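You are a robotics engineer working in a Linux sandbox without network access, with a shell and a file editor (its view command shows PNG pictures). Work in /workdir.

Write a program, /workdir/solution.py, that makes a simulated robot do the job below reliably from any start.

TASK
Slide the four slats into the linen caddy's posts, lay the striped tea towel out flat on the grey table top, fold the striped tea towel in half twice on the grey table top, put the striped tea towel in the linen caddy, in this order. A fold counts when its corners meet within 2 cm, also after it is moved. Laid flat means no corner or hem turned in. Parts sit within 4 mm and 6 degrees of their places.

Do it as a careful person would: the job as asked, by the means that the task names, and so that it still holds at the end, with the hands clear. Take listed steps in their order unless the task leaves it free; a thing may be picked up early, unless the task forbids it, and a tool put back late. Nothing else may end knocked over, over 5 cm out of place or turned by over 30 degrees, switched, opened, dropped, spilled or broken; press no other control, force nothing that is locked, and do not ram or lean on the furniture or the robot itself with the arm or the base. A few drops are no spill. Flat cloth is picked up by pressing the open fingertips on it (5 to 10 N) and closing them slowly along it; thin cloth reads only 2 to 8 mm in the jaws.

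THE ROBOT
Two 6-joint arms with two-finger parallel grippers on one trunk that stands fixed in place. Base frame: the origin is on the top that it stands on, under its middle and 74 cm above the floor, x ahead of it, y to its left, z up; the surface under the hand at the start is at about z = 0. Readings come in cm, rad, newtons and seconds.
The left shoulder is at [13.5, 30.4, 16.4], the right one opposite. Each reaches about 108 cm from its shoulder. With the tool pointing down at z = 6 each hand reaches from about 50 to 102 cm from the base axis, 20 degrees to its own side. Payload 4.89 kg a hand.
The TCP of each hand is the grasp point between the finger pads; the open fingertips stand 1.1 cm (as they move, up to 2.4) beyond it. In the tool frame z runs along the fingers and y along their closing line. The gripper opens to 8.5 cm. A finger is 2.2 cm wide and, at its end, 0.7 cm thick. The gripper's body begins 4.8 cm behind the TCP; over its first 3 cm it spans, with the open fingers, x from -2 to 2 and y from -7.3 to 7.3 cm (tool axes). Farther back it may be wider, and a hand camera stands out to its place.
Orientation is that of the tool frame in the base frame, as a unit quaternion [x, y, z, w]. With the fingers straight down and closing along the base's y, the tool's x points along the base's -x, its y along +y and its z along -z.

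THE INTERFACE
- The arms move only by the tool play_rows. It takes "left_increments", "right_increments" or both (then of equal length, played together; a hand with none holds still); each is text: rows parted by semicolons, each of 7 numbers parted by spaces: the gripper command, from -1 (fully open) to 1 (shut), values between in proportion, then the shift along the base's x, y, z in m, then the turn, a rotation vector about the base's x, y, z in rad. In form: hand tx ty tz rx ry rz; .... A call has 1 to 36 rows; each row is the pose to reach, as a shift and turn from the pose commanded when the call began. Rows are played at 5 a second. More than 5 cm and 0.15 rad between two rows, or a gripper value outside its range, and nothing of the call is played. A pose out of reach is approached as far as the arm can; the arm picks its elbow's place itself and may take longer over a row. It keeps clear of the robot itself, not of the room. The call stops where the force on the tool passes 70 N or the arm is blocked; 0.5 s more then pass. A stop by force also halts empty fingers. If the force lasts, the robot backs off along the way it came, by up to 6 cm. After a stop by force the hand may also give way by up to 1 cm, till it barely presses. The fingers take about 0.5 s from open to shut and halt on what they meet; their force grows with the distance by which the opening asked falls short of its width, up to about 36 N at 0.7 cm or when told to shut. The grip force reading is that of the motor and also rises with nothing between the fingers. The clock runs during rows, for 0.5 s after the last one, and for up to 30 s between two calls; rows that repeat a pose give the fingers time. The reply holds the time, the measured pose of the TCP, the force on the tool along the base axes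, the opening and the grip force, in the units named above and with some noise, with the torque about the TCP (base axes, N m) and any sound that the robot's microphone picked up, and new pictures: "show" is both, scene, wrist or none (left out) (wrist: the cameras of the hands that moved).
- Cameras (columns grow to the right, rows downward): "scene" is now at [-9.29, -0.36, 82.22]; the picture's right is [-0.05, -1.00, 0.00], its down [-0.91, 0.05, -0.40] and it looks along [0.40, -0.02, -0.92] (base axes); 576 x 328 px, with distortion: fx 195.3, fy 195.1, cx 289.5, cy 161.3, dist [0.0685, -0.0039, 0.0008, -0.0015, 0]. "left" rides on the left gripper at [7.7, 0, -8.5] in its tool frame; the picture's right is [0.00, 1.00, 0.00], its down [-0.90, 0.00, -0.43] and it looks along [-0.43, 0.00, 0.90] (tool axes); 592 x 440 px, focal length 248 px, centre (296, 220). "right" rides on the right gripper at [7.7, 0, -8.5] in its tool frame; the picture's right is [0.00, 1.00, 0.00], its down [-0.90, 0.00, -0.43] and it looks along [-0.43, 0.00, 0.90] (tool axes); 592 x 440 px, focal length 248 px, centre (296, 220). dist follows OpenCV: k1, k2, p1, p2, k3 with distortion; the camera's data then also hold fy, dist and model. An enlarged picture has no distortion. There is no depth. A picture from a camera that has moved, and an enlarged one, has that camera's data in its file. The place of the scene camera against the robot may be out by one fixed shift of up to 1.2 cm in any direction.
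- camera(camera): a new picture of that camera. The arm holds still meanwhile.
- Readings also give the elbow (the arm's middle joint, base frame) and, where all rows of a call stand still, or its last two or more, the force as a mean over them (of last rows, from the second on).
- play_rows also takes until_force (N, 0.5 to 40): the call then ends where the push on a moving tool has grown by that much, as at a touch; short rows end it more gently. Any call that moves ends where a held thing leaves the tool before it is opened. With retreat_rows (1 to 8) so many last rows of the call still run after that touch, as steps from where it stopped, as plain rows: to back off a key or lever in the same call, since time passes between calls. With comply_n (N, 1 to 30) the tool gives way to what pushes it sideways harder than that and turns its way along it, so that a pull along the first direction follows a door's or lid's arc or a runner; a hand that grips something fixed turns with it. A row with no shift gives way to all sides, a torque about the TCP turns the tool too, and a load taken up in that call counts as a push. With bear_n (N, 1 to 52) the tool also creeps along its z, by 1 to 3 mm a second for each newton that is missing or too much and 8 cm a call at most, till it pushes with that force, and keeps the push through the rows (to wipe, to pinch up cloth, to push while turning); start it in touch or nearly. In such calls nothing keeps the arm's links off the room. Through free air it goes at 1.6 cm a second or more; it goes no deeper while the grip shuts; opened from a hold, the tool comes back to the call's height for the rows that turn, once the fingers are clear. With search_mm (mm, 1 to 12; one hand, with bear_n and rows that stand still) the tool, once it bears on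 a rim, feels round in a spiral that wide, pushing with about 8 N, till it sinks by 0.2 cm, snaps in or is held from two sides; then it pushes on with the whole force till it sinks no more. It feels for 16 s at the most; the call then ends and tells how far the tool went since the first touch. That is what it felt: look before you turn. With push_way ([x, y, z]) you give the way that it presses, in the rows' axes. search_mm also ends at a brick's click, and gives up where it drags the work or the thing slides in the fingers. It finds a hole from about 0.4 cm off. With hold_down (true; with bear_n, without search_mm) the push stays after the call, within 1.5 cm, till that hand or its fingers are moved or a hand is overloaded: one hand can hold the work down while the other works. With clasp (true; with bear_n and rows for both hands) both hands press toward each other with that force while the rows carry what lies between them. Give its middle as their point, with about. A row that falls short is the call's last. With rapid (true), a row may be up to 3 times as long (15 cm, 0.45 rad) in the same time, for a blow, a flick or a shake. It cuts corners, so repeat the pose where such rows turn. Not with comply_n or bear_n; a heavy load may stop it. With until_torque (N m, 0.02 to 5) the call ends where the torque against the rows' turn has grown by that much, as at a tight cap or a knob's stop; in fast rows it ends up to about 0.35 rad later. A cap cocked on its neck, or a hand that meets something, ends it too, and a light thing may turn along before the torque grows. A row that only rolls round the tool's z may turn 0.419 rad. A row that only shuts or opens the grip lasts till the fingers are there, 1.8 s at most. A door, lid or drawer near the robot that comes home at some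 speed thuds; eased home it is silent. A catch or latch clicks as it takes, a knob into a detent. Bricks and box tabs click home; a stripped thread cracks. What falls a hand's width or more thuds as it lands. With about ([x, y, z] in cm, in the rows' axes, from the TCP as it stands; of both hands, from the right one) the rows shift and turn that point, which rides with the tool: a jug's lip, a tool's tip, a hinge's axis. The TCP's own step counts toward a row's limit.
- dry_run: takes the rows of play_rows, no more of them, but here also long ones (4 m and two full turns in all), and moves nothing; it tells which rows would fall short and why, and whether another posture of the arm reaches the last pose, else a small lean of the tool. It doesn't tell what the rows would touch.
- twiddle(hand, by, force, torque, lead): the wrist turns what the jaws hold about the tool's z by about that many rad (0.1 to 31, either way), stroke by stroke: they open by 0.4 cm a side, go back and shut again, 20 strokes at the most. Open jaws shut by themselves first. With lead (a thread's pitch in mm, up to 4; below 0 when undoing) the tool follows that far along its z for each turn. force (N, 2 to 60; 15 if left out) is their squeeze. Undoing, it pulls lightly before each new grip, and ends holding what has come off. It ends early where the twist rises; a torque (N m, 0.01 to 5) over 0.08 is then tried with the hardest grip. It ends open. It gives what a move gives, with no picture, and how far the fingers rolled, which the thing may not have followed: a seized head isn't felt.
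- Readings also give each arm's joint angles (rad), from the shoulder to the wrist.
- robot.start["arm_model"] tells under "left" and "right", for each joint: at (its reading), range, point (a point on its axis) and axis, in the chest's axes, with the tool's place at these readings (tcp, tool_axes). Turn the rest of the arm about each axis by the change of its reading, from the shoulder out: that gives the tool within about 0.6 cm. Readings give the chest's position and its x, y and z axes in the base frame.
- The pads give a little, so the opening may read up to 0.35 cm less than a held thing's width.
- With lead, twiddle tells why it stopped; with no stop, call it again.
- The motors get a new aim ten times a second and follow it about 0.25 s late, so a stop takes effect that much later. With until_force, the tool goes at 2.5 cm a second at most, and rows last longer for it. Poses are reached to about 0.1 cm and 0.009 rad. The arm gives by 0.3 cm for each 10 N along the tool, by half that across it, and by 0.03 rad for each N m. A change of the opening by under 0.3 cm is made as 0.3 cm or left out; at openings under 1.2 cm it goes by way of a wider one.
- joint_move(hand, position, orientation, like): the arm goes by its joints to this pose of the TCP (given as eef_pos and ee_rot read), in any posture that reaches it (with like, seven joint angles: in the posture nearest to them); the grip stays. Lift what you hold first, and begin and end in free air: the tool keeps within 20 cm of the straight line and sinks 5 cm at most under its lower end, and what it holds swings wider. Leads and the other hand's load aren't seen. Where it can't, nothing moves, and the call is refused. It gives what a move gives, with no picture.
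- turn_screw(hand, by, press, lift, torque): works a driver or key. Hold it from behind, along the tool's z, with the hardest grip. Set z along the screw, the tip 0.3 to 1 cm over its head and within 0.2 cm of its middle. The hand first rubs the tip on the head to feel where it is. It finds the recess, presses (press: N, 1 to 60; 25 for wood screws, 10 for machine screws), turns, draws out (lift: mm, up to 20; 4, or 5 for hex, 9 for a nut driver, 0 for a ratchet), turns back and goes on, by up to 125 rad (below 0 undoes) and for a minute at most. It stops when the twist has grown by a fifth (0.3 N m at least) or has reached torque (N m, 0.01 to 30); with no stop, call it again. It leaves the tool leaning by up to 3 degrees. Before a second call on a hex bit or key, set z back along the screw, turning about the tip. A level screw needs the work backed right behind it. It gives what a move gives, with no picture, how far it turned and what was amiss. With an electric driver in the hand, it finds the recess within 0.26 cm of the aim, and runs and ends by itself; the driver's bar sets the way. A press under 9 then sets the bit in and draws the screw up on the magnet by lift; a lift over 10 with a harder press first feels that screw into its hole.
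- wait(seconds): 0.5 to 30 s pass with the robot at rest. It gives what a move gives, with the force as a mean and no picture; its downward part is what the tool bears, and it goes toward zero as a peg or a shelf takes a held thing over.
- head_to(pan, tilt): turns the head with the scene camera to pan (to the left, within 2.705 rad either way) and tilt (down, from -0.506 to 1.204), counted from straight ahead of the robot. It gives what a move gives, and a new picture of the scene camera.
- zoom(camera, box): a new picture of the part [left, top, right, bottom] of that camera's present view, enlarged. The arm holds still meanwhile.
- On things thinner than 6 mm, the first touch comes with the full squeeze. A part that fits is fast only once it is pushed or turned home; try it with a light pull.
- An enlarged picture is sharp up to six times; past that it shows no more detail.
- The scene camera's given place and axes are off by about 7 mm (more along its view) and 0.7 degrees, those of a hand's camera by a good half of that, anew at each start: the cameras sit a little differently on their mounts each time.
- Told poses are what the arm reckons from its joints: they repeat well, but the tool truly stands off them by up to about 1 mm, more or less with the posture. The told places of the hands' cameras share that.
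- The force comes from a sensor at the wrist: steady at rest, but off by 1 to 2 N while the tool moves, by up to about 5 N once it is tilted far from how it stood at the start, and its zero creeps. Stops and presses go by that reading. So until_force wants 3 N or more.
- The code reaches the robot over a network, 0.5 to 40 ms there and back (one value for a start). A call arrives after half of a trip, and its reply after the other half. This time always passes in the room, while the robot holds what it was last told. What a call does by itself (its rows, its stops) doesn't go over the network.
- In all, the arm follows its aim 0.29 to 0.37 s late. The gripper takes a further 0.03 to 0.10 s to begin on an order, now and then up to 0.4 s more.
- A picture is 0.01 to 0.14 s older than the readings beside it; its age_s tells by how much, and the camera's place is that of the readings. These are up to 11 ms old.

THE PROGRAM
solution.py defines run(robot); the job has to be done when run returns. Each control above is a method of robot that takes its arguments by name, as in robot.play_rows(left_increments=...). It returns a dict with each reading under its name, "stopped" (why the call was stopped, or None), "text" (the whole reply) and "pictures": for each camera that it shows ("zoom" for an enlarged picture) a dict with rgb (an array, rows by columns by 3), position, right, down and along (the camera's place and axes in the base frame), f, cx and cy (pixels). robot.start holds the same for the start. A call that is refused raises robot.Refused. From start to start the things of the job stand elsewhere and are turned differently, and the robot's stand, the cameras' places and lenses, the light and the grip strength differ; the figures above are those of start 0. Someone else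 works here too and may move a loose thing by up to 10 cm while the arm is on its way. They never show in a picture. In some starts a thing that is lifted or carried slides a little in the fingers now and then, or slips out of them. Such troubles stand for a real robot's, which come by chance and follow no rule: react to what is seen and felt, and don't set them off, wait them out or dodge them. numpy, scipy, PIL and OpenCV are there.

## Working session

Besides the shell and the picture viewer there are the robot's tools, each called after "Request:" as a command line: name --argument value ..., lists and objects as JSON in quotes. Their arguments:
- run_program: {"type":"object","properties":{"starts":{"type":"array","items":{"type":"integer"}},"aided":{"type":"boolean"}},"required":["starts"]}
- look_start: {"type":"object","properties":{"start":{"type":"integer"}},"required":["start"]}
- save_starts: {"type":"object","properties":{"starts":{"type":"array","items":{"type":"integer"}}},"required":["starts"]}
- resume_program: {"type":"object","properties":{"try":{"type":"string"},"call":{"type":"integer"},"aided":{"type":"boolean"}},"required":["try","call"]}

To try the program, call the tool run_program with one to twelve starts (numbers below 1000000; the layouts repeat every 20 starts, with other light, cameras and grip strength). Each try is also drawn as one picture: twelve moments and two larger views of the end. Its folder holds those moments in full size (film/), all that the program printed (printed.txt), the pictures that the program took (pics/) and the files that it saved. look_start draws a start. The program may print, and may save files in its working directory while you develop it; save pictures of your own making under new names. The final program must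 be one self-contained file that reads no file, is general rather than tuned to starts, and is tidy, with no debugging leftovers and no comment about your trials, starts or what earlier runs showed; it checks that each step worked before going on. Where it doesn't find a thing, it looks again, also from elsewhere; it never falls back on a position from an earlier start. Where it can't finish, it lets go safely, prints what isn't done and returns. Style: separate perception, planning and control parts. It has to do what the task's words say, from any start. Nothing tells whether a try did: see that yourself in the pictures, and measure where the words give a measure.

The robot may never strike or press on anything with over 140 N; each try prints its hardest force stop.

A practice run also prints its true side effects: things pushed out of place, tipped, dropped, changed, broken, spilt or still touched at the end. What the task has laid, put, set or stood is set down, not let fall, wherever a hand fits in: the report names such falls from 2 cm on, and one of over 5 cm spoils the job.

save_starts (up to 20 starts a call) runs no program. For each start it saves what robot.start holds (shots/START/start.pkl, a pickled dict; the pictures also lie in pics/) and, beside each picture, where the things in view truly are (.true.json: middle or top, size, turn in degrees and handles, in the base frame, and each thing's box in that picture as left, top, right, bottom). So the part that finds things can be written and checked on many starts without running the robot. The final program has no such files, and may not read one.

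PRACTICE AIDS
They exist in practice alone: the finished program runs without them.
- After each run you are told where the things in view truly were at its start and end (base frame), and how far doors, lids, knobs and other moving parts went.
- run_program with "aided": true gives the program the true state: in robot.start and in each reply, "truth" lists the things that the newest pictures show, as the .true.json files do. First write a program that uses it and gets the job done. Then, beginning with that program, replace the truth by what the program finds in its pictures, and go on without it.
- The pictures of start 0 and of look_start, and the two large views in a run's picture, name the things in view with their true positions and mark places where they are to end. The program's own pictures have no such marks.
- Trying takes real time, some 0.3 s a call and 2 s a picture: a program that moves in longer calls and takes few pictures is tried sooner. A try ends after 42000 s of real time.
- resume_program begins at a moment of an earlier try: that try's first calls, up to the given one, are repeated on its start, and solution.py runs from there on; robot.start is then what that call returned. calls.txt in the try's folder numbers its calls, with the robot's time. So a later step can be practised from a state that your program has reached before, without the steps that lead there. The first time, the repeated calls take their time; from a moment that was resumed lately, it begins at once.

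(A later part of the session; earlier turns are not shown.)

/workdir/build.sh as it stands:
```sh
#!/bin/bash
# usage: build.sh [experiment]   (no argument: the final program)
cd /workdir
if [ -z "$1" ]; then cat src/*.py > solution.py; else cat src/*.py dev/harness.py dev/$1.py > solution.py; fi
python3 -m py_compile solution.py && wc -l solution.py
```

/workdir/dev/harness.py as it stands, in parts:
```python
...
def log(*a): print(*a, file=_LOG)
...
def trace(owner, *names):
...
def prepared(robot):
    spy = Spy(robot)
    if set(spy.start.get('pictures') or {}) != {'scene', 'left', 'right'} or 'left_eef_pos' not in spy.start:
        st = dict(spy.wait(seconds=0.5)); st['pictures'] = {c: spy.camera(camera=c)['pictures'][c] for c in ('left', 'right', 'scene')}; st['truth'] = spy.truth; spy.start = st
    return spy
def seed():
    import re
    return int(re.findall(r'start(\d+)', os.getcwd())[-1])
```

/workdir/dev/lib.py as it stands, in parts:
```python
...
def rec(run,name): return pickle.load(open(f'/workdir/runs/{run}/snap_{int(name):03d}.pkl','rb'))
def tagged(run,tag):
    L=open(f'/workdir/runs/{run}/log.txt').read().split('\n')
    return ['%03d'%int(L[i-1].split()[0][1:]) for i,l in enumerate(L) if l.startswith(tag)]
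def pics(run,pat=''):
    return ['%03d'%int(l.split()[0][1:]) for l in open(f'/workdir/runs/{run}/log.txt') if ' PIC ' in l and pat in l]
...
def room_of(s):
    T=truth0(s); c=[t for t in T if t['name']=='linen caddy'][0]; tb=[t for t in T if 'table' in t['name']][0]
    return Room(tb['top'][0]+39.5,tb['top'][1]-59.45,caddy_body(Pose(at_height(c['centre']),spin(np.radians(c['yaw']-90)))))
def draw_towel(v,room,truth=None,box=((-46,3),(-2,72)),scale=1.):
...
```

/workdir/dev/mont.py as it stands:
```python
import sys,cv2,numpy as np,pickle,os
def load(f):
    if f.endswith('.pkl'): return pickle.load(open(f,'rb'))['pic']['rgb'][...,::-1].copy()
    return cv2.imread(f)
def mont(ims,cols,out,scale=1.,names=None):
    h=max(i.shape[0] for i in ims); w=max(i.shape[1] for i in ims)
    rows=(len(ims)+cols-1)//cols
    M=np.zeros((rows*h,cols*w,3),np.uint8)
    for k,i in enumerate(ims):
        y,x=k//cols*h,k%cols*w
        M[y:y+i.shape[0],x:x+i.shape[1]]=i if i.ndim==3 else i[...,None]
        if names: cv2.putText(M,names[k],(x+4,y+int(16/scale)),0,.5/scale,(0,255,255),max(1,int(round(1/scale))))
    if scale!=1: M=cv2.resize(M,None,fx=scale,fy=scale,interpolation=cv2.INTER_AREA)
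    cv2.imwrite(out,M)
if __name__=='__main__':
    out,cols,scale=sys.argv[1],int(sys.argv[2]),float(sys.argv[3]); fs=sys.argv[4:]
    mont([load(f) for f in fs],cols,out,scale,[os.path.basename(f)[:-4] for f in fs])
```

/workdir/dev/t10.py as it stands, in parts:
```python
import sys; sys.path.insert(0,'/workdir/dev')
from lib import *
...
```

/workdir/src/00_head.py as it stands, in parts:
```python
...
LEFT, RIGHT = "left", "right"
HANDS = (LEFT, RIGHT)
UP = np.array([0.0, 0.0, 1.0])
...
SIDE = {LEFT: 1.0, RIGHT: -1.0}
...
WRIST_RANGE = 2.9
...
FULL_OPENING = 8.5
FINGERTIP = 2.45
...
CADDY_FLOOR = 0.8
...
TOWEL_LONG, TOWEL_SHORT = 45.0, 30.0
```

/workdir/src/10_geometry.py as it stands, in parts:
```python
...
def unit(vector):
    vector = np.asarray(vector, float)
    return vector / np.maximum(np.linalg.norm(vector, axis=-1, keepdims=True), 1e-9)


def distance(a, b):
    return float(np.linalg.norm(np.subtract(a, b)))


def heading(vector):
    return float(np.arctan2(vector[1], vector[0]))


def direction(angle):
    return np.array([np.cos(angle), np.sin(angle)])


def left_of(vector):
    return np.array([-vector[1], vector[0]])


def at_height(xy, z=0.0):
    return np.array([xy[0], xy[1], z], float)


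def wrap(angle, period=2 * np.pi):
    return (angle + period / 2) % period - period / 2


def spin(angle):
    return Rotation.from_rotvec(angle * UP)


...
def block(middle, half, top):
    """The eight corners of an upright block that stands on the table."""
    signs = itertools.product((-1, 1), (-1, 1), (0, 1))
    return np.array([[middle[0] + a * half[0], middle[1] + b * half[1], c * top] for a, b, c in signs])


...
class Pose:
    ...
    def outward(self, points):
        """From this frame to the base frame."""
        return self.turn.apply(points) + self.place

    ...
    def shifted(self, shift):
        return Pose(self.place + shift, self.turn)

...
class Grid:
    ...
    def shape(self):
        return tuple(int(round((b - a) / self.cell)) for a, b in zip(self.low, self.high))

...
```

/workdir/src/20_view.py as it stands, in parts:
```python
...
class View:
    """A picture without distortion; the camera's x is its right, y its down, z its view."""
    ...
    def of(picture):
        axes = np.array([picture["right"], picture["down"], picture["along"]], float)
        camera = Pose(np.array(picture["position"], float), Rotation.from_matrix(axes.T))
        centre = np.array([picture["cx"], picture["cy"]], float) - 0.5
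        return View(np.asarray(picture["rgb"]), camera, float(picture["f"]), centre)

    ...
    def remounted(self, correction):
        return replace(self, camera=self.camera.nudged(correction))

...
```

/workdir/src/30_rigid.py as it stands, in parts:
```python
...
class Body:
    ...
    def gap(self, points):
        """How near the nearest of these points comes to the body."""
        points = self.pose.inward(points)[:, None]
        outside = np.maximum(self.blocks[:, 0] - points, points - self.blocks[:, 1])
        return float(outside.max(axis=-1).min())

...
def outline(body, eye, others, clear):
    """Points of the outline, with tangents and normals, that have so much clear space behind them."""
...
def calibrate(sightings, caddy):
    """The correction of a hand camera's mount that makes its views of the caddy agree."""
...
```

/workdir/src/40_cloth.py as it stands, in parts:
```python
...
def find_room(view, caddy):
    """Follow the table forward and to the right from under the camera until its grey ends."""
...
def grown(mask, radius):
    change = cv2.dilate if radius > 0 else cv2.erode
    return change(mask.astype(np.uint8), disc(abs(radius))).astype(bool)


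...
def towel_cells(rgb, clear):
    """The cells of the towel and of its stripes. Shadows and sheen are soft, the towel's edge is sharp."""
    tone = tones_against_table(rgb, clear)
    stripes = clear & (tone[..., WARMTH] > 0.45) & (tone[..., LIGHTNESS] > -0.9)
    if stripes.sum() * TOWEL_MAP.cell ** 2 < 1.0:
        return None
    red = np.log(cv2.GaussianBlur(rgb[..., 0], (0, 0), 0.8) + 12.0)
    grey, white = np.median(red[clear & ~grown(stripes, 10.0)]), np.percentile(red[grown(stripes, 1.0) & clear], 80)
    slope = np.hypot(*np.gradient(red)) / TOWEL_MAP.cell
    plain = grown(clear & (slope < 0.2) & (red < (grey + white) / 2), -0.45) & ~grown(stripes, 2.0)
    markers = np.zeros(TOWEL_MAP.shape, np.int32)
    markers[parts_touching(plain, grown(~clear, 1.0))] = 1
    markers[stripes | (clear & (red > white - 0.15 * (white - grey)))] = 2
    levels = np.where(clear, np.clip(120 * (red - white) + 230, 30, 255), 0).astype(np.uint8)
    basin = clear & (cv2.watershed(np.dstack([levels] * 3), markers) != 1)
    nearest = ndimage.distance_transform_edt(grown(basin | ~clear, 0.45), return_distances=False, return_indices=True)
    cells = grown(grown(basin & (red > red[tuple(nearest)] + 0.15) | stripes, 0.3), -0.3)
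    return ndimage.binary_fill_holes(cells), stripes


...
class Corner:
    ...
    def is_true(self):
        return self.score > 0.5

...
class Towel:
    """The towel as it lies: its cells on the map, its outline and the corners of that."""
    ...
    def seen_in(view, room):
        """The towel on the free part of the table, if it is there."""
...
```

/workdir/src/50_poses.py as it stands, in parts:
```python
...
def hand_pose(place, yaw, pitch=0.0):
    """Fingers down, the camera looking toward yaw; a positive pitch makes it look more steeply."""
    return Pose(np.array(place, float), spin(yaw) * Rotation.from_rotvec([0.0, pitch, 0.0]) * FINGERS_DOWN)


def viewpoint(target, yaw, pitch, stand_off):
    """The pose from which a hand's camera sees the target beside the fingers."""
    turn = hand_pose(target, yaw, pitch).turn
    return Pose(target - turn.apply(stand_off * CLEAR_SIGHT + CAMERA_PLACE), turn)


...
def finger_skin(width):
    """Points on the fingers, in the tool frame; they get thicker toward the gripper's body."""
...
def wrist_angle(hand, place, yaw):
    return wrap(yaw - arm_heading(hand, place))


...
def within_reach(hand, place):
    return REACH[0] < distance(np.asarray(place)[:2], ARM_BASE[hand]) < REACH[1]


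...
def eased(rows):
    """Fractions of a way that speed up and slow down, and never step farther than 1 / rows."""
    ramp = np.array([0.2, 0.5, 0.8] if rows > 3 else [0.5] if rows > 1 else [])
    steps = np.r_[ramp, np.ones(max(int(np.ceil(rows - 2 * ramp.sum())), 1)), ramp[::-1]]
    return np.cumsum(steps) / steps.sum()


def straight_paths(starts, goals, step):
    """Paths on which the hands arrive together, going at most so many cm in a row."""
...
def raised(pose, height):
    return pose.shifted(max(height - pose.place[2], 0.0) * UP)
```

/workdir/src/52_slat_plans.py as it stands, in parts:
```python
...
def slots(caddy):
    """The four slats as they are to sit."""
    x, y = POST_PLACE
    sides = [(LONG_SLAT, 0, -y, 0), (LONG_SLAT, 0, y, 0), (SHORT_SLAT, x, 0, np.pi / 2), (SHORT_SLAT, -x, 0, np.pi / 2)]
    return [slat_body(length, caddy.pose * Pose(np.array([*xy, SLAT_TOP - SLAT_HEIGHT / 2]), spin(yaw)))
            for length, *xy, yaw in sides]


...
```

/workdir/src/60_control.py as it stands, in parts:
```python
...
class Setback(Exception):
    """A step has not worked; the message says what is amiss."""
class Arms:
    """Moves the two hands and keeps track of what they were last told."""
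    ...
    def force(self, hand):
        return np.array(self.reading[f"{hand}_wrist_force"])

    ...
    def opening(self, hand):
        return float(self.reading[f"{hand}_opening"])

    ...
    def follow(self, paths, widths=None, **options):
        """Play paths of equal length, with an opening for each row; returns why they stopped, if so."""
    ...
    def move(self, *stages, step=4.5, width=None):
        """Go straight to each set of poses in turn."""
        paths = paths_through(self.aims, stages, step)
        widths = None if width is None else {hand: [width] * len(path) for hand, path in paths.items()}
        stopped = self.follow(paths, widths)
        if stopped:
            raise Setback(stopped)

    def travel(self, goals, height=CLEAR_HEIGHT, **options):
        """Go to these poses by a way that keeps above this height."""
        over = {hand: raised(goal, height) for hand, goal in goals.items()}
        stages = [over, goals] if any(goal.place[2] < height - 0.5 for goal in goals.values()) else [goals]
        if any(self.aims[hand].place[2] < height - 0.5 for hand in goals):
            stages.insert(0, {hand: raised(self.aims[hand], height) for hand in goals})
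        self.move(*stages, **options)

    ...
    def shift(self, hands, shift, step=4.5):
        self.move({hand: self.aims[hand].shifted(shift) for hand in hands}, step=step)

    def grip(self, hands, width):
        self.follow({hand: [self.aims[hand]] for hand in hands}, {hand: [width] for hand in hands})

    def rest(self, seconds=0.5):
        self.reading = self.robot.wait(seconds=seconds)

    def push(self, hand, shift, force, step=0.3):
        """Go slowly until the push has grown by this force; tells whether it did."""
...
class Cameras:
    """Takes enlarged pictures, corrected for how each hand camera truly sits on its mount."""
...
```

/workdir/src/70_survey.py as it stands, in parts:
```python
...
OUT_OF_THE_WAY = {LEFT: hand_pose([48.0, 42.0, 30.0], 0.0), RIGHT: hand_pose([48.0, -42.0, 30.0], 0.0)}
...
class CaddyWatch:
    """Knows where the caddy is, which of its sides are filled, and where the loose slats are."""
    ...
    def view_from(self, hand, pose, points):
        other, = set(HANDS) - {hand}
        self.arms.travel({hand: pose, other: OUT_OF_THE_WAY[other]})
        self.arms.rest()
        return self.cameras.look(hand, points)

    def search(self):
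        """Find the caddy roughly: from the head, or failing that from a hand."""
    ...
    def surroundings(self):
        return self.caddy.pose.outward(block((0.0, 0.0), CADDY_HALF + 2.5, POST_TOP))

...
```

View /workdir/v/a.png

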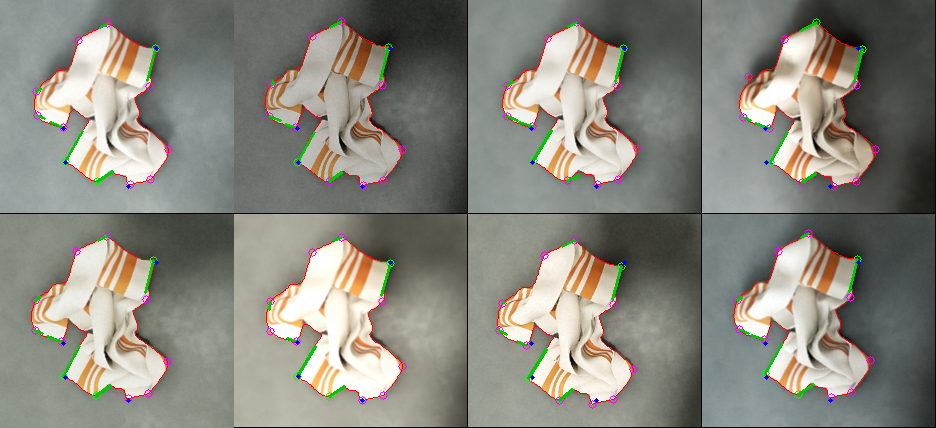

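```bash
cd /workdir; python3 - <<'EOF'
p='src/40_cloth.py'; s=open(p).read()
s=s.replace("return self.score > 0.5","return self.score > 0.7")
s=s.replace("""    grey, white = np.median(red[clear & ~grown(stripes, 10.0)]), np.percentile(red[grown(stripes, 1.0) & clear], 80)
""","""    white = np.percentile(red[grown(stripes, 1.0) & clear], 80)
    grey = np.median(np.r_[red[clear & (red < white - 0.25)], white - 0.25])
""")
s+='''
    def oblong(self):
        """The outline's outermost points: near left, far left, far right and near right."""
        angle = wrap(np.radians(cv2.minAreaRect(self.outline.astype(np.float32))[2]), np.pi / 2)
        diagonals = [direction(angle + 3 * np.pi / 4 - k * np.pi / 2) for k in range(4)]
        return np.array([self.outline[np.argmax(self.outline @ way)] + 0.15 * way for way in diagonals])

    def size(self):
        """The lengths of the oblong's left, far, right and near side."""
        corners = self.oblong()
        return np.linalg.norm(np.roll(corners, -1, axis=0) - corners, axis=1)

    def unevenness(self):
        """How far the outline strays from the oblong's sides."""
        corners = self.oblong().astype(np.float32)
        return max(abs(cv2.pointPolygonTest(corners, tuple(point), True)) for point in self.outline)

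    def lies_flat(self):
        true_corners = [corner.place for corner in self.corners if corner.is_true]
        return (all(any(distance(place, corner) < 1.0 for place in true_corners) for corner in self.oblong())
                and np.abs(self.size() - [TOWEL_SHORT, TOWEL_LONG] * 2).max() < 1.8
                and self.area > 0.95 * TOWEL_LONG * TOWEL_SHORT and self.unevenness() < 1.5)
'''
open(p,'w').write(s)
EOF
cat > src/54_towel_plans.py <<'EOF'


# ======================================================================================
# Planning: the towel
# ======================================================================================

PINCH_OPENING = 3.6
PINCH_DEPTH = 1.2
PINCH_ASIDE = 1.3
HANDS_APART = 17.0
FOLD_FLAP = 3.7


def tip_pose(place, height, yaw):
    """Fingers down, with their tips so high over this place."""
    return hand_pose(at_height(place, height + FINGERTIP), yaw)


def hand_yaw(pose):
    return wrap(pose.yaw + np.pi)


def edge_pinch(corner, along, inward, aside=PINCH_ASIDE):
    """A pinch near a corner whose jaws close across the edge that runs this way."""
    across = left_of(along) * np.sign(left_of(along) @ inward)
    return tip_pose(corner + aside * along + PINCH_DEPTH * across, 0.0, heading(along))


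def corner_pinch(hand, corner):
    """A true corner is taken by its hem; any other is squeezed from both sides."""
    if corner.is_true:
        pose = edge_pinch(corner.place, corner.hem, corner.edge)
    else:
        pose = tip_pose(corner.place + 2.0 * corner.inward, 0.0, heading(corner.inward))
    twist = wrist_angle(hand, pose.place, hand_yaw(pose))
    return Pose(pose.place, spin(np.clip(twist, 0.1 - WRIST_RANGE, WRIST_RANGE - 0.1) - twist) * pose.turn)


def can_pinch(hand, pose, room):
    x, y, _ = pose.place
    walls = [room.caddy, *slots(room.caddy)]
    return (within_reach(hand, pose.place) and x < room.far - 0.5 and y > room.right + 0.5
            and min(wall.gap(pose.outward(finger_skin(PINCH_OPENING))) for wall in walls) > 0.2)


def pair_merit(first, second):
    """How much is to be gained from stretching the towel between two corners; nothing if below zero."""
    way, length = unit(second.place - first.place), distance(first.place, second.place)
    along_hem = [corner.score for corner, sign in ((first, 1), (second, -1))
                 if corner.is_true and sign * corner.hem @ way > 0.75]
    if along_hem and TOWEL_LONG - (10.0 if len(along_hem) == 2 else 5.0) < length < TOWEL_LONG + 1.5:
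        return 4.0 + sum(along_hem) + (length - TOWEL_LONG) / 10
    if length > TOWEL_LONG + 3.0:
        return 3.0 + (length - TOWEL_LONG) / 20
    if first.is_true and second.is_true and length > HANDS_APART:
        return first.score + second.score
    return -1.0


def stretching_pinches(towel, room):
    """The two pinches by which the towel is best spread, if there are any."""
    best_merit, best = 0.0, None
    for left, right in itertools.permutations(towel.corners, 2):
        pinches = {LEFT: corner_pinch(LEFT, left), RIGHT: corner_pinch(RIGHT, right)}
        if (left.place[1] > right.place[1] and pair_merit(left, right) > best_merit
                and all(can_pinch(hand, pose, room) for hand, pose in pinches.items())):
            best_merit, best = pair_merit(left, right), pinches
    return best


def shaking_pinch(towel, room, last_held):
    """One hand's pinch on the likeliest corner, well away from where the towel was last held."""
    def merit(corner):
        return corner.score + distance(corner.place, towel.middle if last_held is None else last_held) / 10

    choices = [{hand: corner_pinch(hand, corner)} for corner in sorted(towel.corners, key=merit, reverse=True)
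               for hand in (RIGHT, LEFT)]
    return next((choice for choice in choices if all(can_pinch(*item, room) for item in choice.items())), None)


def spread_middle(room):
    """Where the middle of the flat towel is to be."""
    return np.array([min(room.far - 1.0, 61.0) - TOWEL_SHORT / 2, room.left - 4.0 - TOWEL_LONG / 2])


def held_apart(middle, spacing, height, turn=0.0):
    """The two hands side by side, their cameras looking at each other."""
    return {hand: tip_pose(middle + SIDE[hand] * spacing / 2 * direction(turn + np.pi / 2), height,
                           turn - SIDE[hand] * np.pi / 2) for hand in HANDS}


def sweeping_paths(starts, goals, bend, step):
    """Paths that change height early (bend over 1) or late (below 1), as cloth is laid down or taken up."""
    paths = straight_paths(starts, goals, step)
    for hand, path in paths.items():
        low, high = sorted((starts[hand].place[2], goals[hand].place[2]))
        parts = np.clip([(pose.place[2] - low) / (high - low) for pose in path], 0.0, 1.0)
        paths[hand] = [pose.shifted((part ** bend - part) * (high - low) * UP) for pose, part in zip(path, parts)]
    return paths


def edge_pinches(ends, middle, asides=None):
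    """Pinches at the two ends of one of the towel's sides."""
    along = unit(ends[RIGHT] - ends[LEFT])
    return {hand: edge_pinch(ends[hand], SIDE[hand] * along, middle - ends[hand], (asides or {}).get(hand, PINCH_ASIDE))
            for hand in HANDS}


def fold_releases(targets, way, height, flap):
    """Where the hands let go, so that the corners in them fall on the targets."""
    along = unit(targets[RIGHT] - targets[LEFT])
    return {hand: tip_pose(targets[hand] + SIDE[hand] * PINCH_ASIDE * along - flap * way, height,
                           heading(SIDE[hand] * along)) for hand in HANDS}
EOF
cat > src/74_towel.py <<'EOF'


# ======================================================================================
# The job: the towel
# ======================================================================================

NEAR_LEFT, FAR_LEFT, FAR_RIGHT, NEAR_RIGHT = range(4)
TUNE = dict(press=0.25, lay_z=0.5, lay_open=3.6, lay_sweep=4.0, fold_z=(0.9, 1.3), fold_open=3.0, fold_sweep=5.0, fold_bend=1.2,
            flap=(3.7, 3.7), stow_aside=1.3, stow_open=3.0, stow_sweep=0.5, rise=0.2)


class TowelFolder:
    """Spreads the towel, folds it twice and lays it in the caddy."""

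    def __init__(self, arms, cameras, watch):
        self.arms, self.cameras, self.watch = arms, cameras, watch
        self.room = None

    def overview(self):
        middle = [43.0, self.watch.caddy.pose.place[1] - 41.0, 0.0]
        self.arms.travel({RIGHT: viewpoint(middle, 0.0, 0.15, 54.0), LEFT: OUT_OF_THE_WAY[LEFT]}, width=FULL_OPENING)
        self.arms.rest()
        return self.cameras.look(RIGHT, block((47.0, middle[1] - 3.0), (28.0, 40.0), 0.0))

    def look(self):
        view = self.overview()
        self.room = self.room or find_room(view, self.watch.caddy)
        towel = Towel.seen_in(view, self.room)
        if towel is None:
            raise Setback("the towel is not to be seen")
        return towel

    def pinch(self, poses, width=PINCH_OPENING):
        """Press the open fingertips on the cloth and close them along it."""
        arms = self.arms
        arms.travel({hand: pose.shifted(1.5 * UP) for hand, pose in poses.items()}, width=width)
        for hand in poses:
            arms.push(hand, -2.5 * UP, 4.0)
        parts = np.linspace(0.0, 1.0, 7)
        depths = TUNE['press'] - 0.06 * parts - 0.02 * (np.arange(len(parts)) % 2)
        arms.follow({hand: [arms.aims[hand].shifted(-depth * UP) for depth in depths] for hand in poses},
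                    {hand: width * (1 - parts) for hand in poses})
        arms.shift(poses, 1.5 * UP)
        self.check_hold(poses)

    def check_hold(self, hands):
        if min(self.arms.opening(hand) for hand in hands) < 0.06:
            raise Setback("the towel is not in the fingers")

    def release(self, hands, width, sweep):
        """Open the jaws and stroke the cloth that was in them flat."""
        arms = self.arms
        arms.grip(hands, width)
        low = {hand: arms.aims[hand].shifted(at_height(sweep, TUNE['rise'])) for hand in hands}
        arms.move(low, {hand: pose.shifted(3.0 * UP) for hand, pose in low.items()}, step=1.5)

    def spread(self):
        last_held = None
        for _ in range(6):
            towel = self.look()
            if towel.lies_flat():
                return towel
            try:
                pinches = stretching_pinches(towel, self.room)
                if pinches:
                    self.lay_out(pinches, towel)
                    last_held = None
                else:
                    last_held = self.draw_out(shaking_pinch(towel, self.room, last_held))
            except Setback as setback:
                print(f"Spreading the towel again: {setback}")
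                self.let_go()
        raise Setback("the towel doesn't lie flat")

    def draw_out(self, pinches):
        """Let the towel hang from one point and lay it down at full length; returns where it was held."""
        arms, room = self.arms, self.room
        hand, = pinches
        self.pinch(pinches)
        x = spread_middle(room)[0]
        start, end = np.array([x, room.left - 6.0]), np.array([x, max(room.right + 4.0, room.left - 60.0)])
        while not within_reach(hand, end):
            end[1] += 1.0
        arms.move({hand: raised(arms.aims[hand], 30.0)}, {hand: tip_pose(start, 55.0, np.pi / 2)})
        arms.rest(1.0)
        self.check_hold(pinches)
        arms.follow(sweeping_paths(arms.aims, {hand: tip_pose(end, 0.6, np.pi / 2)}, 1.0, 3.5))
        self.release(pinches, PINCH_OPENING, np.zeros(2))
        return end

    def lay_out(self, pinches, towel):
        """Hang the towel between the hands, pull it taut and lay it down, trailing it over the table."""
        arms, room = self.arms, self.room
        middle = spread_middle(room)
        forward = 1.0 if np.mean([pose.place[0] for pose in pinches.values()]) > towel.middle[0] else -1.0
        spacing = distance(*(pose.place for pose in pinches.values())) - 1.0

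        def hands_at(x, height):
            return held_apart(np.array([x, room.left - 4.0 - PINCH_ASIDE - max(spacing, 42.0) / 2]), spacing, height)

        self.pinch(pinches)
        arms.move({hand: raised(arms.aims[hand], 22.0) for hand in HANDS}, hands_at(middle[0], 36.0), step=3.5)
        arms.rest()
        slack = self.pull()
        while spacing < 52.0 and self.pull() < slack + 1.5:
            self.check_hold(HANDS)
            spacing += 1.2
            arms.move(hands_at(middle[0], 36.0))
        spacing -= 0.7
        height = 31.0 if spacing > TOWEL_SHORT + 3.0 else 46.0
        arms.move(hands_at(middle[0] - forward * 21.0, height), step=3.5)
        arms.rest(1.0)
        self.check_hold(HANDS)
        arms.follow(sweeping_paths(arms.aims, hands_at(middle[0] + forward * 12.0, TUNE['lay_z']), 1.0, 2.5))
        self.check_hold(HANDS)
        self.release(HANDS, TUNE['lay_open'], np.array([forward * TUNE['lay_sweep'], 0.0]))

    def pull(self):
        """The force with which the towel draws the two hands together."""
        return (self.arms.force(RIGHT)[1] - self.arms.force(LEFT)[1]) / 2

    def corner_near(self, hand, place, outward):
        """The towel's outermost point round a place, as this hand's camera sees it."""
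        towel = Towel.seen_in(self.cameras.look(hand, block(place, (11.0, 11.0), 0.0)), self.room)
        nearby = [point for point in towel.outline if distance(point, place) < 8.0] if towel else []
        if not nearby:
            raise Setback("the corner to fold on is not to be seen")
        return max(nearby, key=lambda point: point @ outward) + 0.15 * outward

    def fold_over(self, expected, way, number):
        """Bring the raised edge down on the two corners that lie about there."""
        arms = self.arms
        arms.rest()
        self.check_hold(HANDS)
        along = unit(expected[LEFT] - expected[RIGHT])
        targets = {hand: self.corner_near(hand, expected[hand], unit(way + SIDE[hand] * along)) for hand in HANDS}
        arms.follow(sweeping_paths(arms.aims, fold_releases(targets, way, TUNE['fold_z'][number], TUNE['flap'][number]), TUNE['fold_bend'], 2.0))
        self.check_hold(HANDS)
        self.release(HANDS, TUNE['fold_open'], TUNE['fold_sweep'] * way)

    def fold_length(self, towel):
        """Raise the left end, which draws the right end within reach of both hands, and lay it on that."""
        arms, corners = self.arms, towel.oblong()
        pinches = edge_pinches({LEFT: corners[FAR_LEFT], RIGHT: corners[NEAR_LEFT]}, towel.middle)
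        spacing = distance(*(pose.place for pose in pinches.values()))
        crease = np.array([spread_middle(self.room)[0], self.room.left - 3.5])
        self.pinch(pinches)
        arms.move(*(held_apart(crease + [0.0, y], spacing, z, -np.pi / 2) for y, z in ((0.0, 30.0), (-1.0, 20.0))), step=2.5)
        expected = {hand: crease + [SIDE[hand] * TOWEL_SHORT / 2, -TOWEL_LONG / 2] for hand in HANDS}
        self.fold_over(expected, np.array([0.0, -1.0]), 0)

    def fold_width(self, towel):
        """Lay the near hems on the far ones."""
        arms, corners = self.arms, towel.oblong()
        way = unit(corners[FAR_LEFT] + corners[FAR_RIGHT] - corners[NEAR_LEFT] - corners[NEAR_RIGHT])
        self.pinch(edge_pinches({LEFT: corners[NEAR_LEFT], RIGHT: corners[NEAR_RIGHT]}, towel.middle))
        arms.shift(HANDS, at_height(12.0 * way, 10.5), step=2.0)
        self.fold_over({LEFT: corners[FAR_LEFT], RIGHT: corners[FAR_RIGHT]}, way, 1)

    def stow(self, towel):
        """Carry the folded towel by its hems, turn it lengthwise to the caddy and lay it in."""
        arms, corners, caddy = self.arms, towel.oblong(), self.watch.caddy.pose
        pinches = edge_pinches({LEFT: corners[FAR_LEFT], RIGHT: corners[FAR_RIGHT]}, towel.middle, {RIGHT: TUNE['stow_aside']})
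        left, right = (pinches[hand].place[:2] for hand in HANDS)
        spacing, first_turn = distance(left, right), heading(left - right) - np.pi / 2
        turn = wrap(caddy.yaw, np.pi) + np.pi / 2
        way, middle = direction(turn), caddy.place[:2] + (TUNE['stow_aside'] - PINCH_ASIDE) / 2 * left_of(direction(turn))
        self.pinch(pinches, PINCH_OPENING + 0.6)
        start = (left + right) / 2 - 10.0 * direction(first_turn)
        arms.move(*(held_apart(start, spacing, z, first_turn) for z in (14.0, 24.0)), step=2.0)
        self.check_hold(HANDS)
        stages = [held_apart(start + part * (middle - 7.5 * way - start), spacing, 24.0, first_turn + part * (turn - first_turn))
                  for part in eased(18)]
        arms.follow({hand: [stage[hand] for stage in stages] for hand in HANDS})
        self.check_hold(HANDS)
        arms.move(*(held_apart(middle + y * way, spacing, CADDY_FLOOR + z, turn) for y, z in ((-7.5, 14.0), (4.0, 1.0))), step=1.8)
        self.check_hold(HANDS)
        self.release(HANDS, TUNE['stow_open'], TUNE['stow_sweep'] * way)

    def let_go(self):
        arms = self.arms
        holding = [hand for hand in HANDS if arms.widths[hand] == 0.0 and arms.opening(hand) > 0.06]
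        if holding:
            arms.move({hand: Pose(at_height(arms.aims[hand].place, FINGERTIP + 1.5), arms.aims[hand].turn) for hand in holding})
        arms.grip(HANDS, PINCH_OPENING)
EOF
cat > dev/x5.py <<'EOF'
SHOW_TOWEL = True
trace(None, 'find_room', 'stretching_pinches', 'shaking_pinch', 'calibrate'); trace(TowelFolder, 'corner_near', 'check_hold')
def describe(t, tag):
    log('TOWEL', tag, 'area %.2f' % (t.area / 1350), 'size', t.size(), 'uneven %.1f' % t.unevenness(), 'oblong', t.oblong().round(1).tolist(), [(c.place.round(1).tolist(), round(float(c.score), 2)) for c in t.corners if c.score > 0.3]); return t
_look = TowelFolder.look
TowelFolder.look = lambda self: describe(_look(self), '')
_release = TowelFolder.release
def peek(self, hands):
    for h in hands: self.cameras.look(h, self.arms.pose(h).outward(block((0, 0), (3, 7), 0.1) + [0, 0, 3]))
def release(self, hands, width, sweep):
    peek(self, hands); self.arms.grip(hands, width); peek(self, hands); _release(self, hands, width, sweep)
TowelFolder.release = release
def run(robot):
    robot = prepared(robot); arms = Arms(robot); cams = Cameras(robot, arms); watch = CaddyWatch(arms, cams)
    arms.grip(HANDS, 2.2)
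    watch.search(); watch.calibrate(LEFT); watch.calibrate(RIGHT)
    f = TowelFolder(arms, cams, watch)
    if seed() % 2:
        t = f.look(); f.draw_out(shaking_pinch(t, f.room, None))
    t = f.spread(); log('STAGE flat')
    f.fold_length(t); t = f.look(); log('STAGE fold1')
    f.fold_width(t); t = f.look(); log('STAGE fold2')
    f.stow(t); watch.view_from(RIGHT, viewpoint(watch.caddy.pose.place, 0.0, 0.1, 42.0), watch.surroundings()); log('STAGE stowed')
EOF
./build.sh x5
```

```text
1685 solution.py
```

Request:
run_program --starts '[0,1,2,3,4,7]' --aided true

```text
start 0: the program crashed; ended at 315 s after 195 calls; force stops 0; side effects: striped tea towel is still touched; picture: runs/014_start0/film.png
truly, at the start (base frame, cm): linen caddy middle [49.2, 16.6, 3.2], turned 97.0 degrees; long green slat middle [45.5, 32.9, 3.3], turned 180.0 degrees; short green slat middle [45.5, 36.3, 3.3], turned 180.0 degrees; short green slat middle [45.5, 39.7, 3.3], turned 180.0 degrees; long green slat middle [45.5, 43.1, 3.3], turned 180.0 degrees; striped tea towel middle [44.3, -17.4, 2.1], its own corners [[32.4, -19.8, 0.1], [35.9, -10.3, 0.1], [41.0, -10.1, 0.1], [53.1, -24.0, 0.1]], 21% lying open; grey table top top [27.0, -1.0, 0.0], turned 90.0 degrees; linen caddy top [49.2, 16.6, 0.8], turned 97.0 degrees; slat rack middle [45.5, 38.0, 1.1], turned 90.0 degrees
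truly, at the end (base frame, cm): linen caddy middle [49.2, 16.6, 3.2], turned 97.0 degrees; long green slat middle [45.5, 32.9, 3.3], turned 180.0 degrees; short green slat middle [45.5, 36.3, 3.3], turned 180.0 degrees; short green slat middle [45.5, 39.7, 3.3], turned 180.0 degrees; long green slat middle [45.5, 43.1, 3.3], turned 180.0 degrees; striped tea towel middle [41.1, -27.1, 0.9], its own corners [[43.9, -26.8, 0.2], [30.3, -4.7, 0.6], [31.0, -45.1, 0.1], [57.1, -44.0, 2.5]], 46% lying open; grey table top top [27.0, -1.0, 0.0], turned 90.0 degrees; linen caddy top [49.2, 16.6, 0.8], turned 97.0 degrees; slat rack middle [45.5, 38.0, 1.1], turned 90.0 degrees
Traceback (most recent call last):
  File "solution.py", line 1682, in run
    t = f.spread(); log('STAGE flat')
  File "solution.py", line 1486, in spread
    raise Setback("the towel doesn't lie flat")
<run_path>.Setback: the towel doesn't lie flat

start 1: the program crashed; ended at 330 s after 177 calls; force stops 0; side effects: none; picture: runs/014_start1/film.png
truly, at the start (base frame, cm): linen caddy middle [46.4, 8.1, 3.2], turned 91.0 degrees; long green slat middle [46.7, 23.8, 3.3], turned -177.0 degrees; short green slat middle [46.6, 27.2, 3.3], turned -177.0 degrees; short green slat middle [46.4, 30.5, 3.3], turned -177.0 degrees; long green slat middle [46.2, 33.9, 3.3], turned -177.0 degrees; striped tea towel middle [44.3, -27.4, 2.1], its own corners [[32.4, -29.8, 0.1], [35.9, -20.3, 0.1], [41.0, -20.1, 0.1], [53.1, -34.0, 0.1]], 21% lying open; grey table top top [27.0, -11.0, 0.0], turned 90.0 degrees; linen caddy top [46.4, 8.1, 0.8], turned 91.0 degrees; slat rack middle [46.5, 28.9, 1.1], turned 93.0 degrees
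truly, at the end (base frame, cm): linen caddy middle [46.4, 8.1, 3.2], turned 91.0 degrees; long green slat middle [46.7, 23.8, 3.3], turned -177.0 degrees; short green slat middle [46.6, 27.2, 3.3], turned -177.0 degrees; short green slat middle [46.4, 30.5, 3.3], turned -177.0 degrees; long green slat middle [46.2, 33.9, 3.3], turned -177.0 degrees; striped tea towel middle [38.8, -35.0, 0.6], its own corners [[57.3, -23.6, 1.0], [31.7, -9.0, 0.8], [51.9, -45.8, 0.1], [30.5, -56.3, 0.1]], 57% lying open; grey table top top [27.0, -11.0, 0.0], turned 90.0 degrees; slat rack middle [46.5, 28.9, 1.1], turned 93.0 degrees
Spreading the towel again: the towel is not in the fingers
Traceback (most recent call last):
  File "solution.py", line 1682, in run
    t = f.spread(); log('STAGE flat')
  File "solution.py", line 1486, in spread
    raise Setback("the towel doesn't lie flat")
<run_path>.Setback: the towel doesn't lie flat

start 2: the program crashed; ended at 292 s after 166 calls; force stops 0; side effects: striped tea towel is still touched; picture: runs/014_start2/film.png
truly, at the start (base frame, cm): linen caddy middle [46.8, 7.6, 3.2], turned 90.0 degrees; long green slat middle [46.1, 24.2, 3.3], turned 174.0 degrees; short green slat middle [46.5, 27.6, 3.3], turned 174.0 degrees; short green slat middle [46.9, 30.9, 3.3], turned 174.0 degrees; long green slat middle [47.2, 34.3, 3.3], turned 174.0 degrees; striped tea towel middle [44.3, -27.4, 2.1], its own corners [[32.4, -29.8, 0.1], [35.9, -20.3, 0.1], [41.0, -20.1, 0.1], [53.1, -34.0, 0.1]], 21% lying open; grey table top top [27.0, -11.0, 0.0], turned 90.0 degrees; linen caddy top [46.8, 7.6, 0.8], turned 90.0 degrees; slat rack middle [46.7, 29.3, 1.1], turned 84.0 degrees
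truly, at the end (base frame, cm): linen caddy middle [46.8, 7.6, 3.2], turned 90.0 degrees; long green slat middle [46.1, 24.2, 3.3], turned 174.0 degrees; short green slat middle [46.5, 27.6, 3.3], turned 174.0 degrees; short green slat middle [46.9, 30.9, 3.3], turned 174.0 degrees; long green slat middle [47.2, 34.3, 3.3], turned 174.0 degrees; striped tea towel middle [46.3, -32.8, 0.3], its own corners [[60.5, -8.6, 0.1], [35.7, -13.2, 0.1], [32.4, -56.2, 0.1], [60.2, -54.1, 1.5]], 98% lying open; grey table top top [27.0, -11.0, 0.0], turned 90.0 degrees; linen caddy top [46.8, 7.6, 0.8], turned 90.0 degrees; slat rack middle [46.7, 29.3, 1.1], turned 84.0 degrees
Spreading the towel again: the towel is not in the fingers
Traceback (most recent call last):
  File "solution.py", line 1682, in run
    t = f.spread(); log('STAGE flat')
  File "solution.py", line 1486, in spread
    raise Setback("the towel doesn't lie flat")
<run_path>.Setback: the towel doesn't lie flat

start 3: the program crashed; ended at 316 s after 148 calls; force stops 0; side effects: none; picture: runs/014_start3/film.png
truly, at the start (base frame, cm): linen caddy middle [46.7, 8.1, 3.2], turned 89.0 degrees; long green slat middle [48.4, 23.8, 3.3], turned -178.0 degrees; short green slat middle [48.3, 27.2, 3.3], turned -178.0 degrees; short green slat middle [48.2, 30.6, 3.3], turned -178.0 degrees; long green slat middle [48.1, 34.0, 3.3], turned -178.0 degrees; striped tea towel middle [44.3, -27.4, 2.1], its own corners [[32.4, -29.8, 0.1], [35.9, -20.3, 0.1], [41.0, -20.1, 0.1], [53.1, -34.0, 0.1]], 21% lying open; grey table top top [27.0, -11.0, 0.0], turned 90.0 degrees; linen caddy top [46.7, 8.1, 0.8], turned 89.0 degrees; slat rack middle [48.2, 28.9, 1.1], turned 92.0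 degrees
truly, at the end (base frame, cm): linen caddy middle [46.7, 8.1, 3.2], turned 89.0 degrees; long green slat middle [48.4, 23.8, 3.3], turned -178.0 degrees; short green slat middle [48.3, 27.2, 3.3], turned -178.0 degrees; short green slat middle [48.2, 30.6, 3.3], turned -178.0 degrees; long green slat middle [48.1, 34.0, 3.3], turned -178.0 degrees; striped tea towel middle [26.9, -34.1, 1.1], its own corners [[25.3, -24.4, 1.0], [26.1, -8.9, 0.1], [29.4, -46.5, 0.1], [25.3, -60.5, 0.1]], 45% lying open; grey table top top [27.0, -11.0, 0.0], turned 90.0 degrees; linen caddy top [46.7, 8.1, 0.8], turned 89.0 degrees; slat rack middle [48.2, 28.9, 1.1], turned 92.0 degrees
Spreading the towel again: stopped in row 10 (left hand): the arm was blocked (arm near the other arm); the commanded pose is now the measured one
Spreading the towel again: stopped in row 10 (left hand): the arm was blocked (arm near the other arm); the commanded pose is now the measured one
Spreading the towel again: stopped in row 10 (left hand): the arm was blocked (arm near the other arm); the commanded pose is now the measured one
Spreading the towel again: stopped in row 10 (left hand): the arm was blocked (arm near the other arm); the commanded pose is now the measured one
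Traceback (most recent call last):
  File "solution.py", line 1682, in run
    t = f.spread(); log('STAGE flat')
  File "solution.py", line 1486, in spread
    raise Setback("the towel doesn't lie flat")
<run_path>.Setback: the towel doesn't lie flat

start 4: the program crashed; ended at 289 s after 153 calls; force stops 0; side effects: none; picture: runs/014_start4/film.png
truly, at the start (base frame, cm): linen caddy middle [54.1, 16.8, 3.2], turned 93.0 degrees; long green slat middle [47.8, 34.2, 3.3], turned -173.0 degrees; short green slat middle [47.4, 37.6, 3.3], turned -173.0 degrees; short green slat middle [47.0, 41.0, 3.3], turned -173.0 degrees; long green slat middle [46.6, 44.3, 3.3], turned -173.0 degrees; striped tea towel middle [49.3, -17.4, 2.1], its own corners [[37.4, -19.8, 0.1], [40.9, -10.3, 0.1], [46.0, -10.1, 0.1], [58.1, -24.0, 0.1]], 21% lying open; grey table top top [32.0, -1.0, 0.0], turned 90.0 degrees; linen caddy top [54.1, 16.8, 0.8], turned 93.0 degrees; slat rack middle [47.2, 39.3, 1.1], turned 97.0 degrees
truly, at the end (base frame, cm): linen caddy middle [54.1, 16.8, 3.2], turned 93.0 degrees; long green slat middle [47.8, 34.2, 3.3], turned -173.0 degrees; short green slat middle [47.4, 37.6, 3.3], turned -173.0 degrees; short green slat middle [47.0, 41.0, 3.3], turned -173.0 degrees; long green slat middle [46.6, 44.3, 3.3], turned -173.0 degrees; striped tea towel middle [44.9, -23.3, 0.2], its own corners [[60.7, -0.2, 0.5], [31.9, -0.5, 1.3], [29.6, -45.7, 0.1], [60.2, -44.2, 0.1]], 95% lying open; grey table top top [32.0, -1.0, 0.0], turned 90.0 degrees; linen caddy top [54.1, 16.8, 0.8], turned 93.0 degrees; slat rack middle [47.2, 39.3, 1.1], turned 97.0 degrees
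Spreading the towel again: the towel is not in the fingers
Traceback (most recent call last):
  File "solution.py", line 1682, in run
    t = f.spread(); log('STAGE flat')
  File "solution.py", line 1486, in spread
    raise Setback("the towel doesn't lie flat")
<run_path>.Setback: the towel doesn't lie flat

start 7: the program crashed; ended at 320 s after 183 calls; force stops 0; side effects: none; picture: runs/014_start7/film.png
truly, at the start (base frame, cm): linen caddy middle [40.5, 7.5, 3.2], turned 90.0 degrees; long green slat middle [42.6, 23.0, 3.3], turned -178.0 degrees; short green slat middle [42.5, 26.4, 3.3], turned -178.0 degrees; short green slat middle [42.4, 29.8, 3.3], turned -178.0 degrees; long green slat middle [42.3, 33.2, 3.3], turned -178.0 degrees; striped tea towel middle [39.3, -27.4, 2.1], its own corners [[27.4, -29.8, 0.1], [30.9, -20.3, 0.1], [36.0, -20.1, 0.1], [48.1, -34.0, 0.1]], 21% lying open; grey table top top [22.0, -11.0, 0.0], turned 90.0 degrees; linen caddy top [40.5, 7.5, 0.8], turned 90.0 degrees; slat rack middle [42.4, 28.1, 1.1], turned 92.0 degrees
truly, at the end (base frame, cm): linen caddy middle [40.5, 7.5, 3.2], turned 90.0 degrees; long green slat middle [42.6, 23.0, 3.3], turned -178.0 degrees; short green slat middle [42.5, 26.4, 3.3], turned -178.0 degrees; short green slat middle [42.4, 29.8, 3.3], turned -178.0 degrees; long green slat middle [42.3, 33.2, 3.3], turned -178.0 degrees; striped tea towel middle [47.0, -31.3, 0.1], its own corners [[61.8, -7.2, 0.6], [33.7, -9.2, 0.1], [32.5, -54.1, 1.0], [63.5, -52.8, -0.2]], 99% lying open; grey table top top [22.0, -11.0, 0.0], turned 90.0 degrees; linen caddy top [40.5, 7.5, 0.8], turned 90.0 degrees; slat rack middle [42.4, 28.1, 1.1], turned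 92.0 degrees
Traceback (most recent call last):
  File "solution.py", line 1682, in run
    t = f.spread(); log('STAGE flat')
  File "solution.py", line 1486, in spread
    raise Setback("the towel doesn't lie flat")
<run_path>.Setback: the towel doesn't lie flat
```

```bash
cd /workdir; cat > dev/looks.py <<'EOF'
import sys; sys.path.insert(0,'/workdir/dev')
from lib import *
import re
def corr(run):
    L=[l for l in open(f'/workdir/runs/{run}/log.txt') if l.startswith('CORR')]
    return {l.split()[1]:np.array(l.split()[2:],float) for l in L}
if __name__=='__main__':
  scale=float(sys.argv[1]); rows=[]
  for run in sys.argv[2:]:
    run=os.path.basename(run); s=int(run.split('start')[1]); ims=[]
    for p in pics(run,'look/overview'):
        r=rec(run,p); t,im=draw_towel(View.of(r['pic']).remounted(corr(run).get('right',np.zeros(6))),room_of(s),r['truth'],scale=scale)
        im=np.ascontiguousarray(im); cv2.putText(im,f'{s}:{p}',(2,12),0,.4,(0,255,255)); ims.append(im)
    rows.append(ims)
  n=max(map(len,rows)); n=min(n,int(1600/rows[0][0].shape[1]))
  mont([im for r in rows for im in r+[r[0]*0]*(-len(r)%n)],n,'/workdir/v/a.png')
EOF
python3 dev/looks.py 0.53 runs/014_start*
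```

```text
(no output)
```

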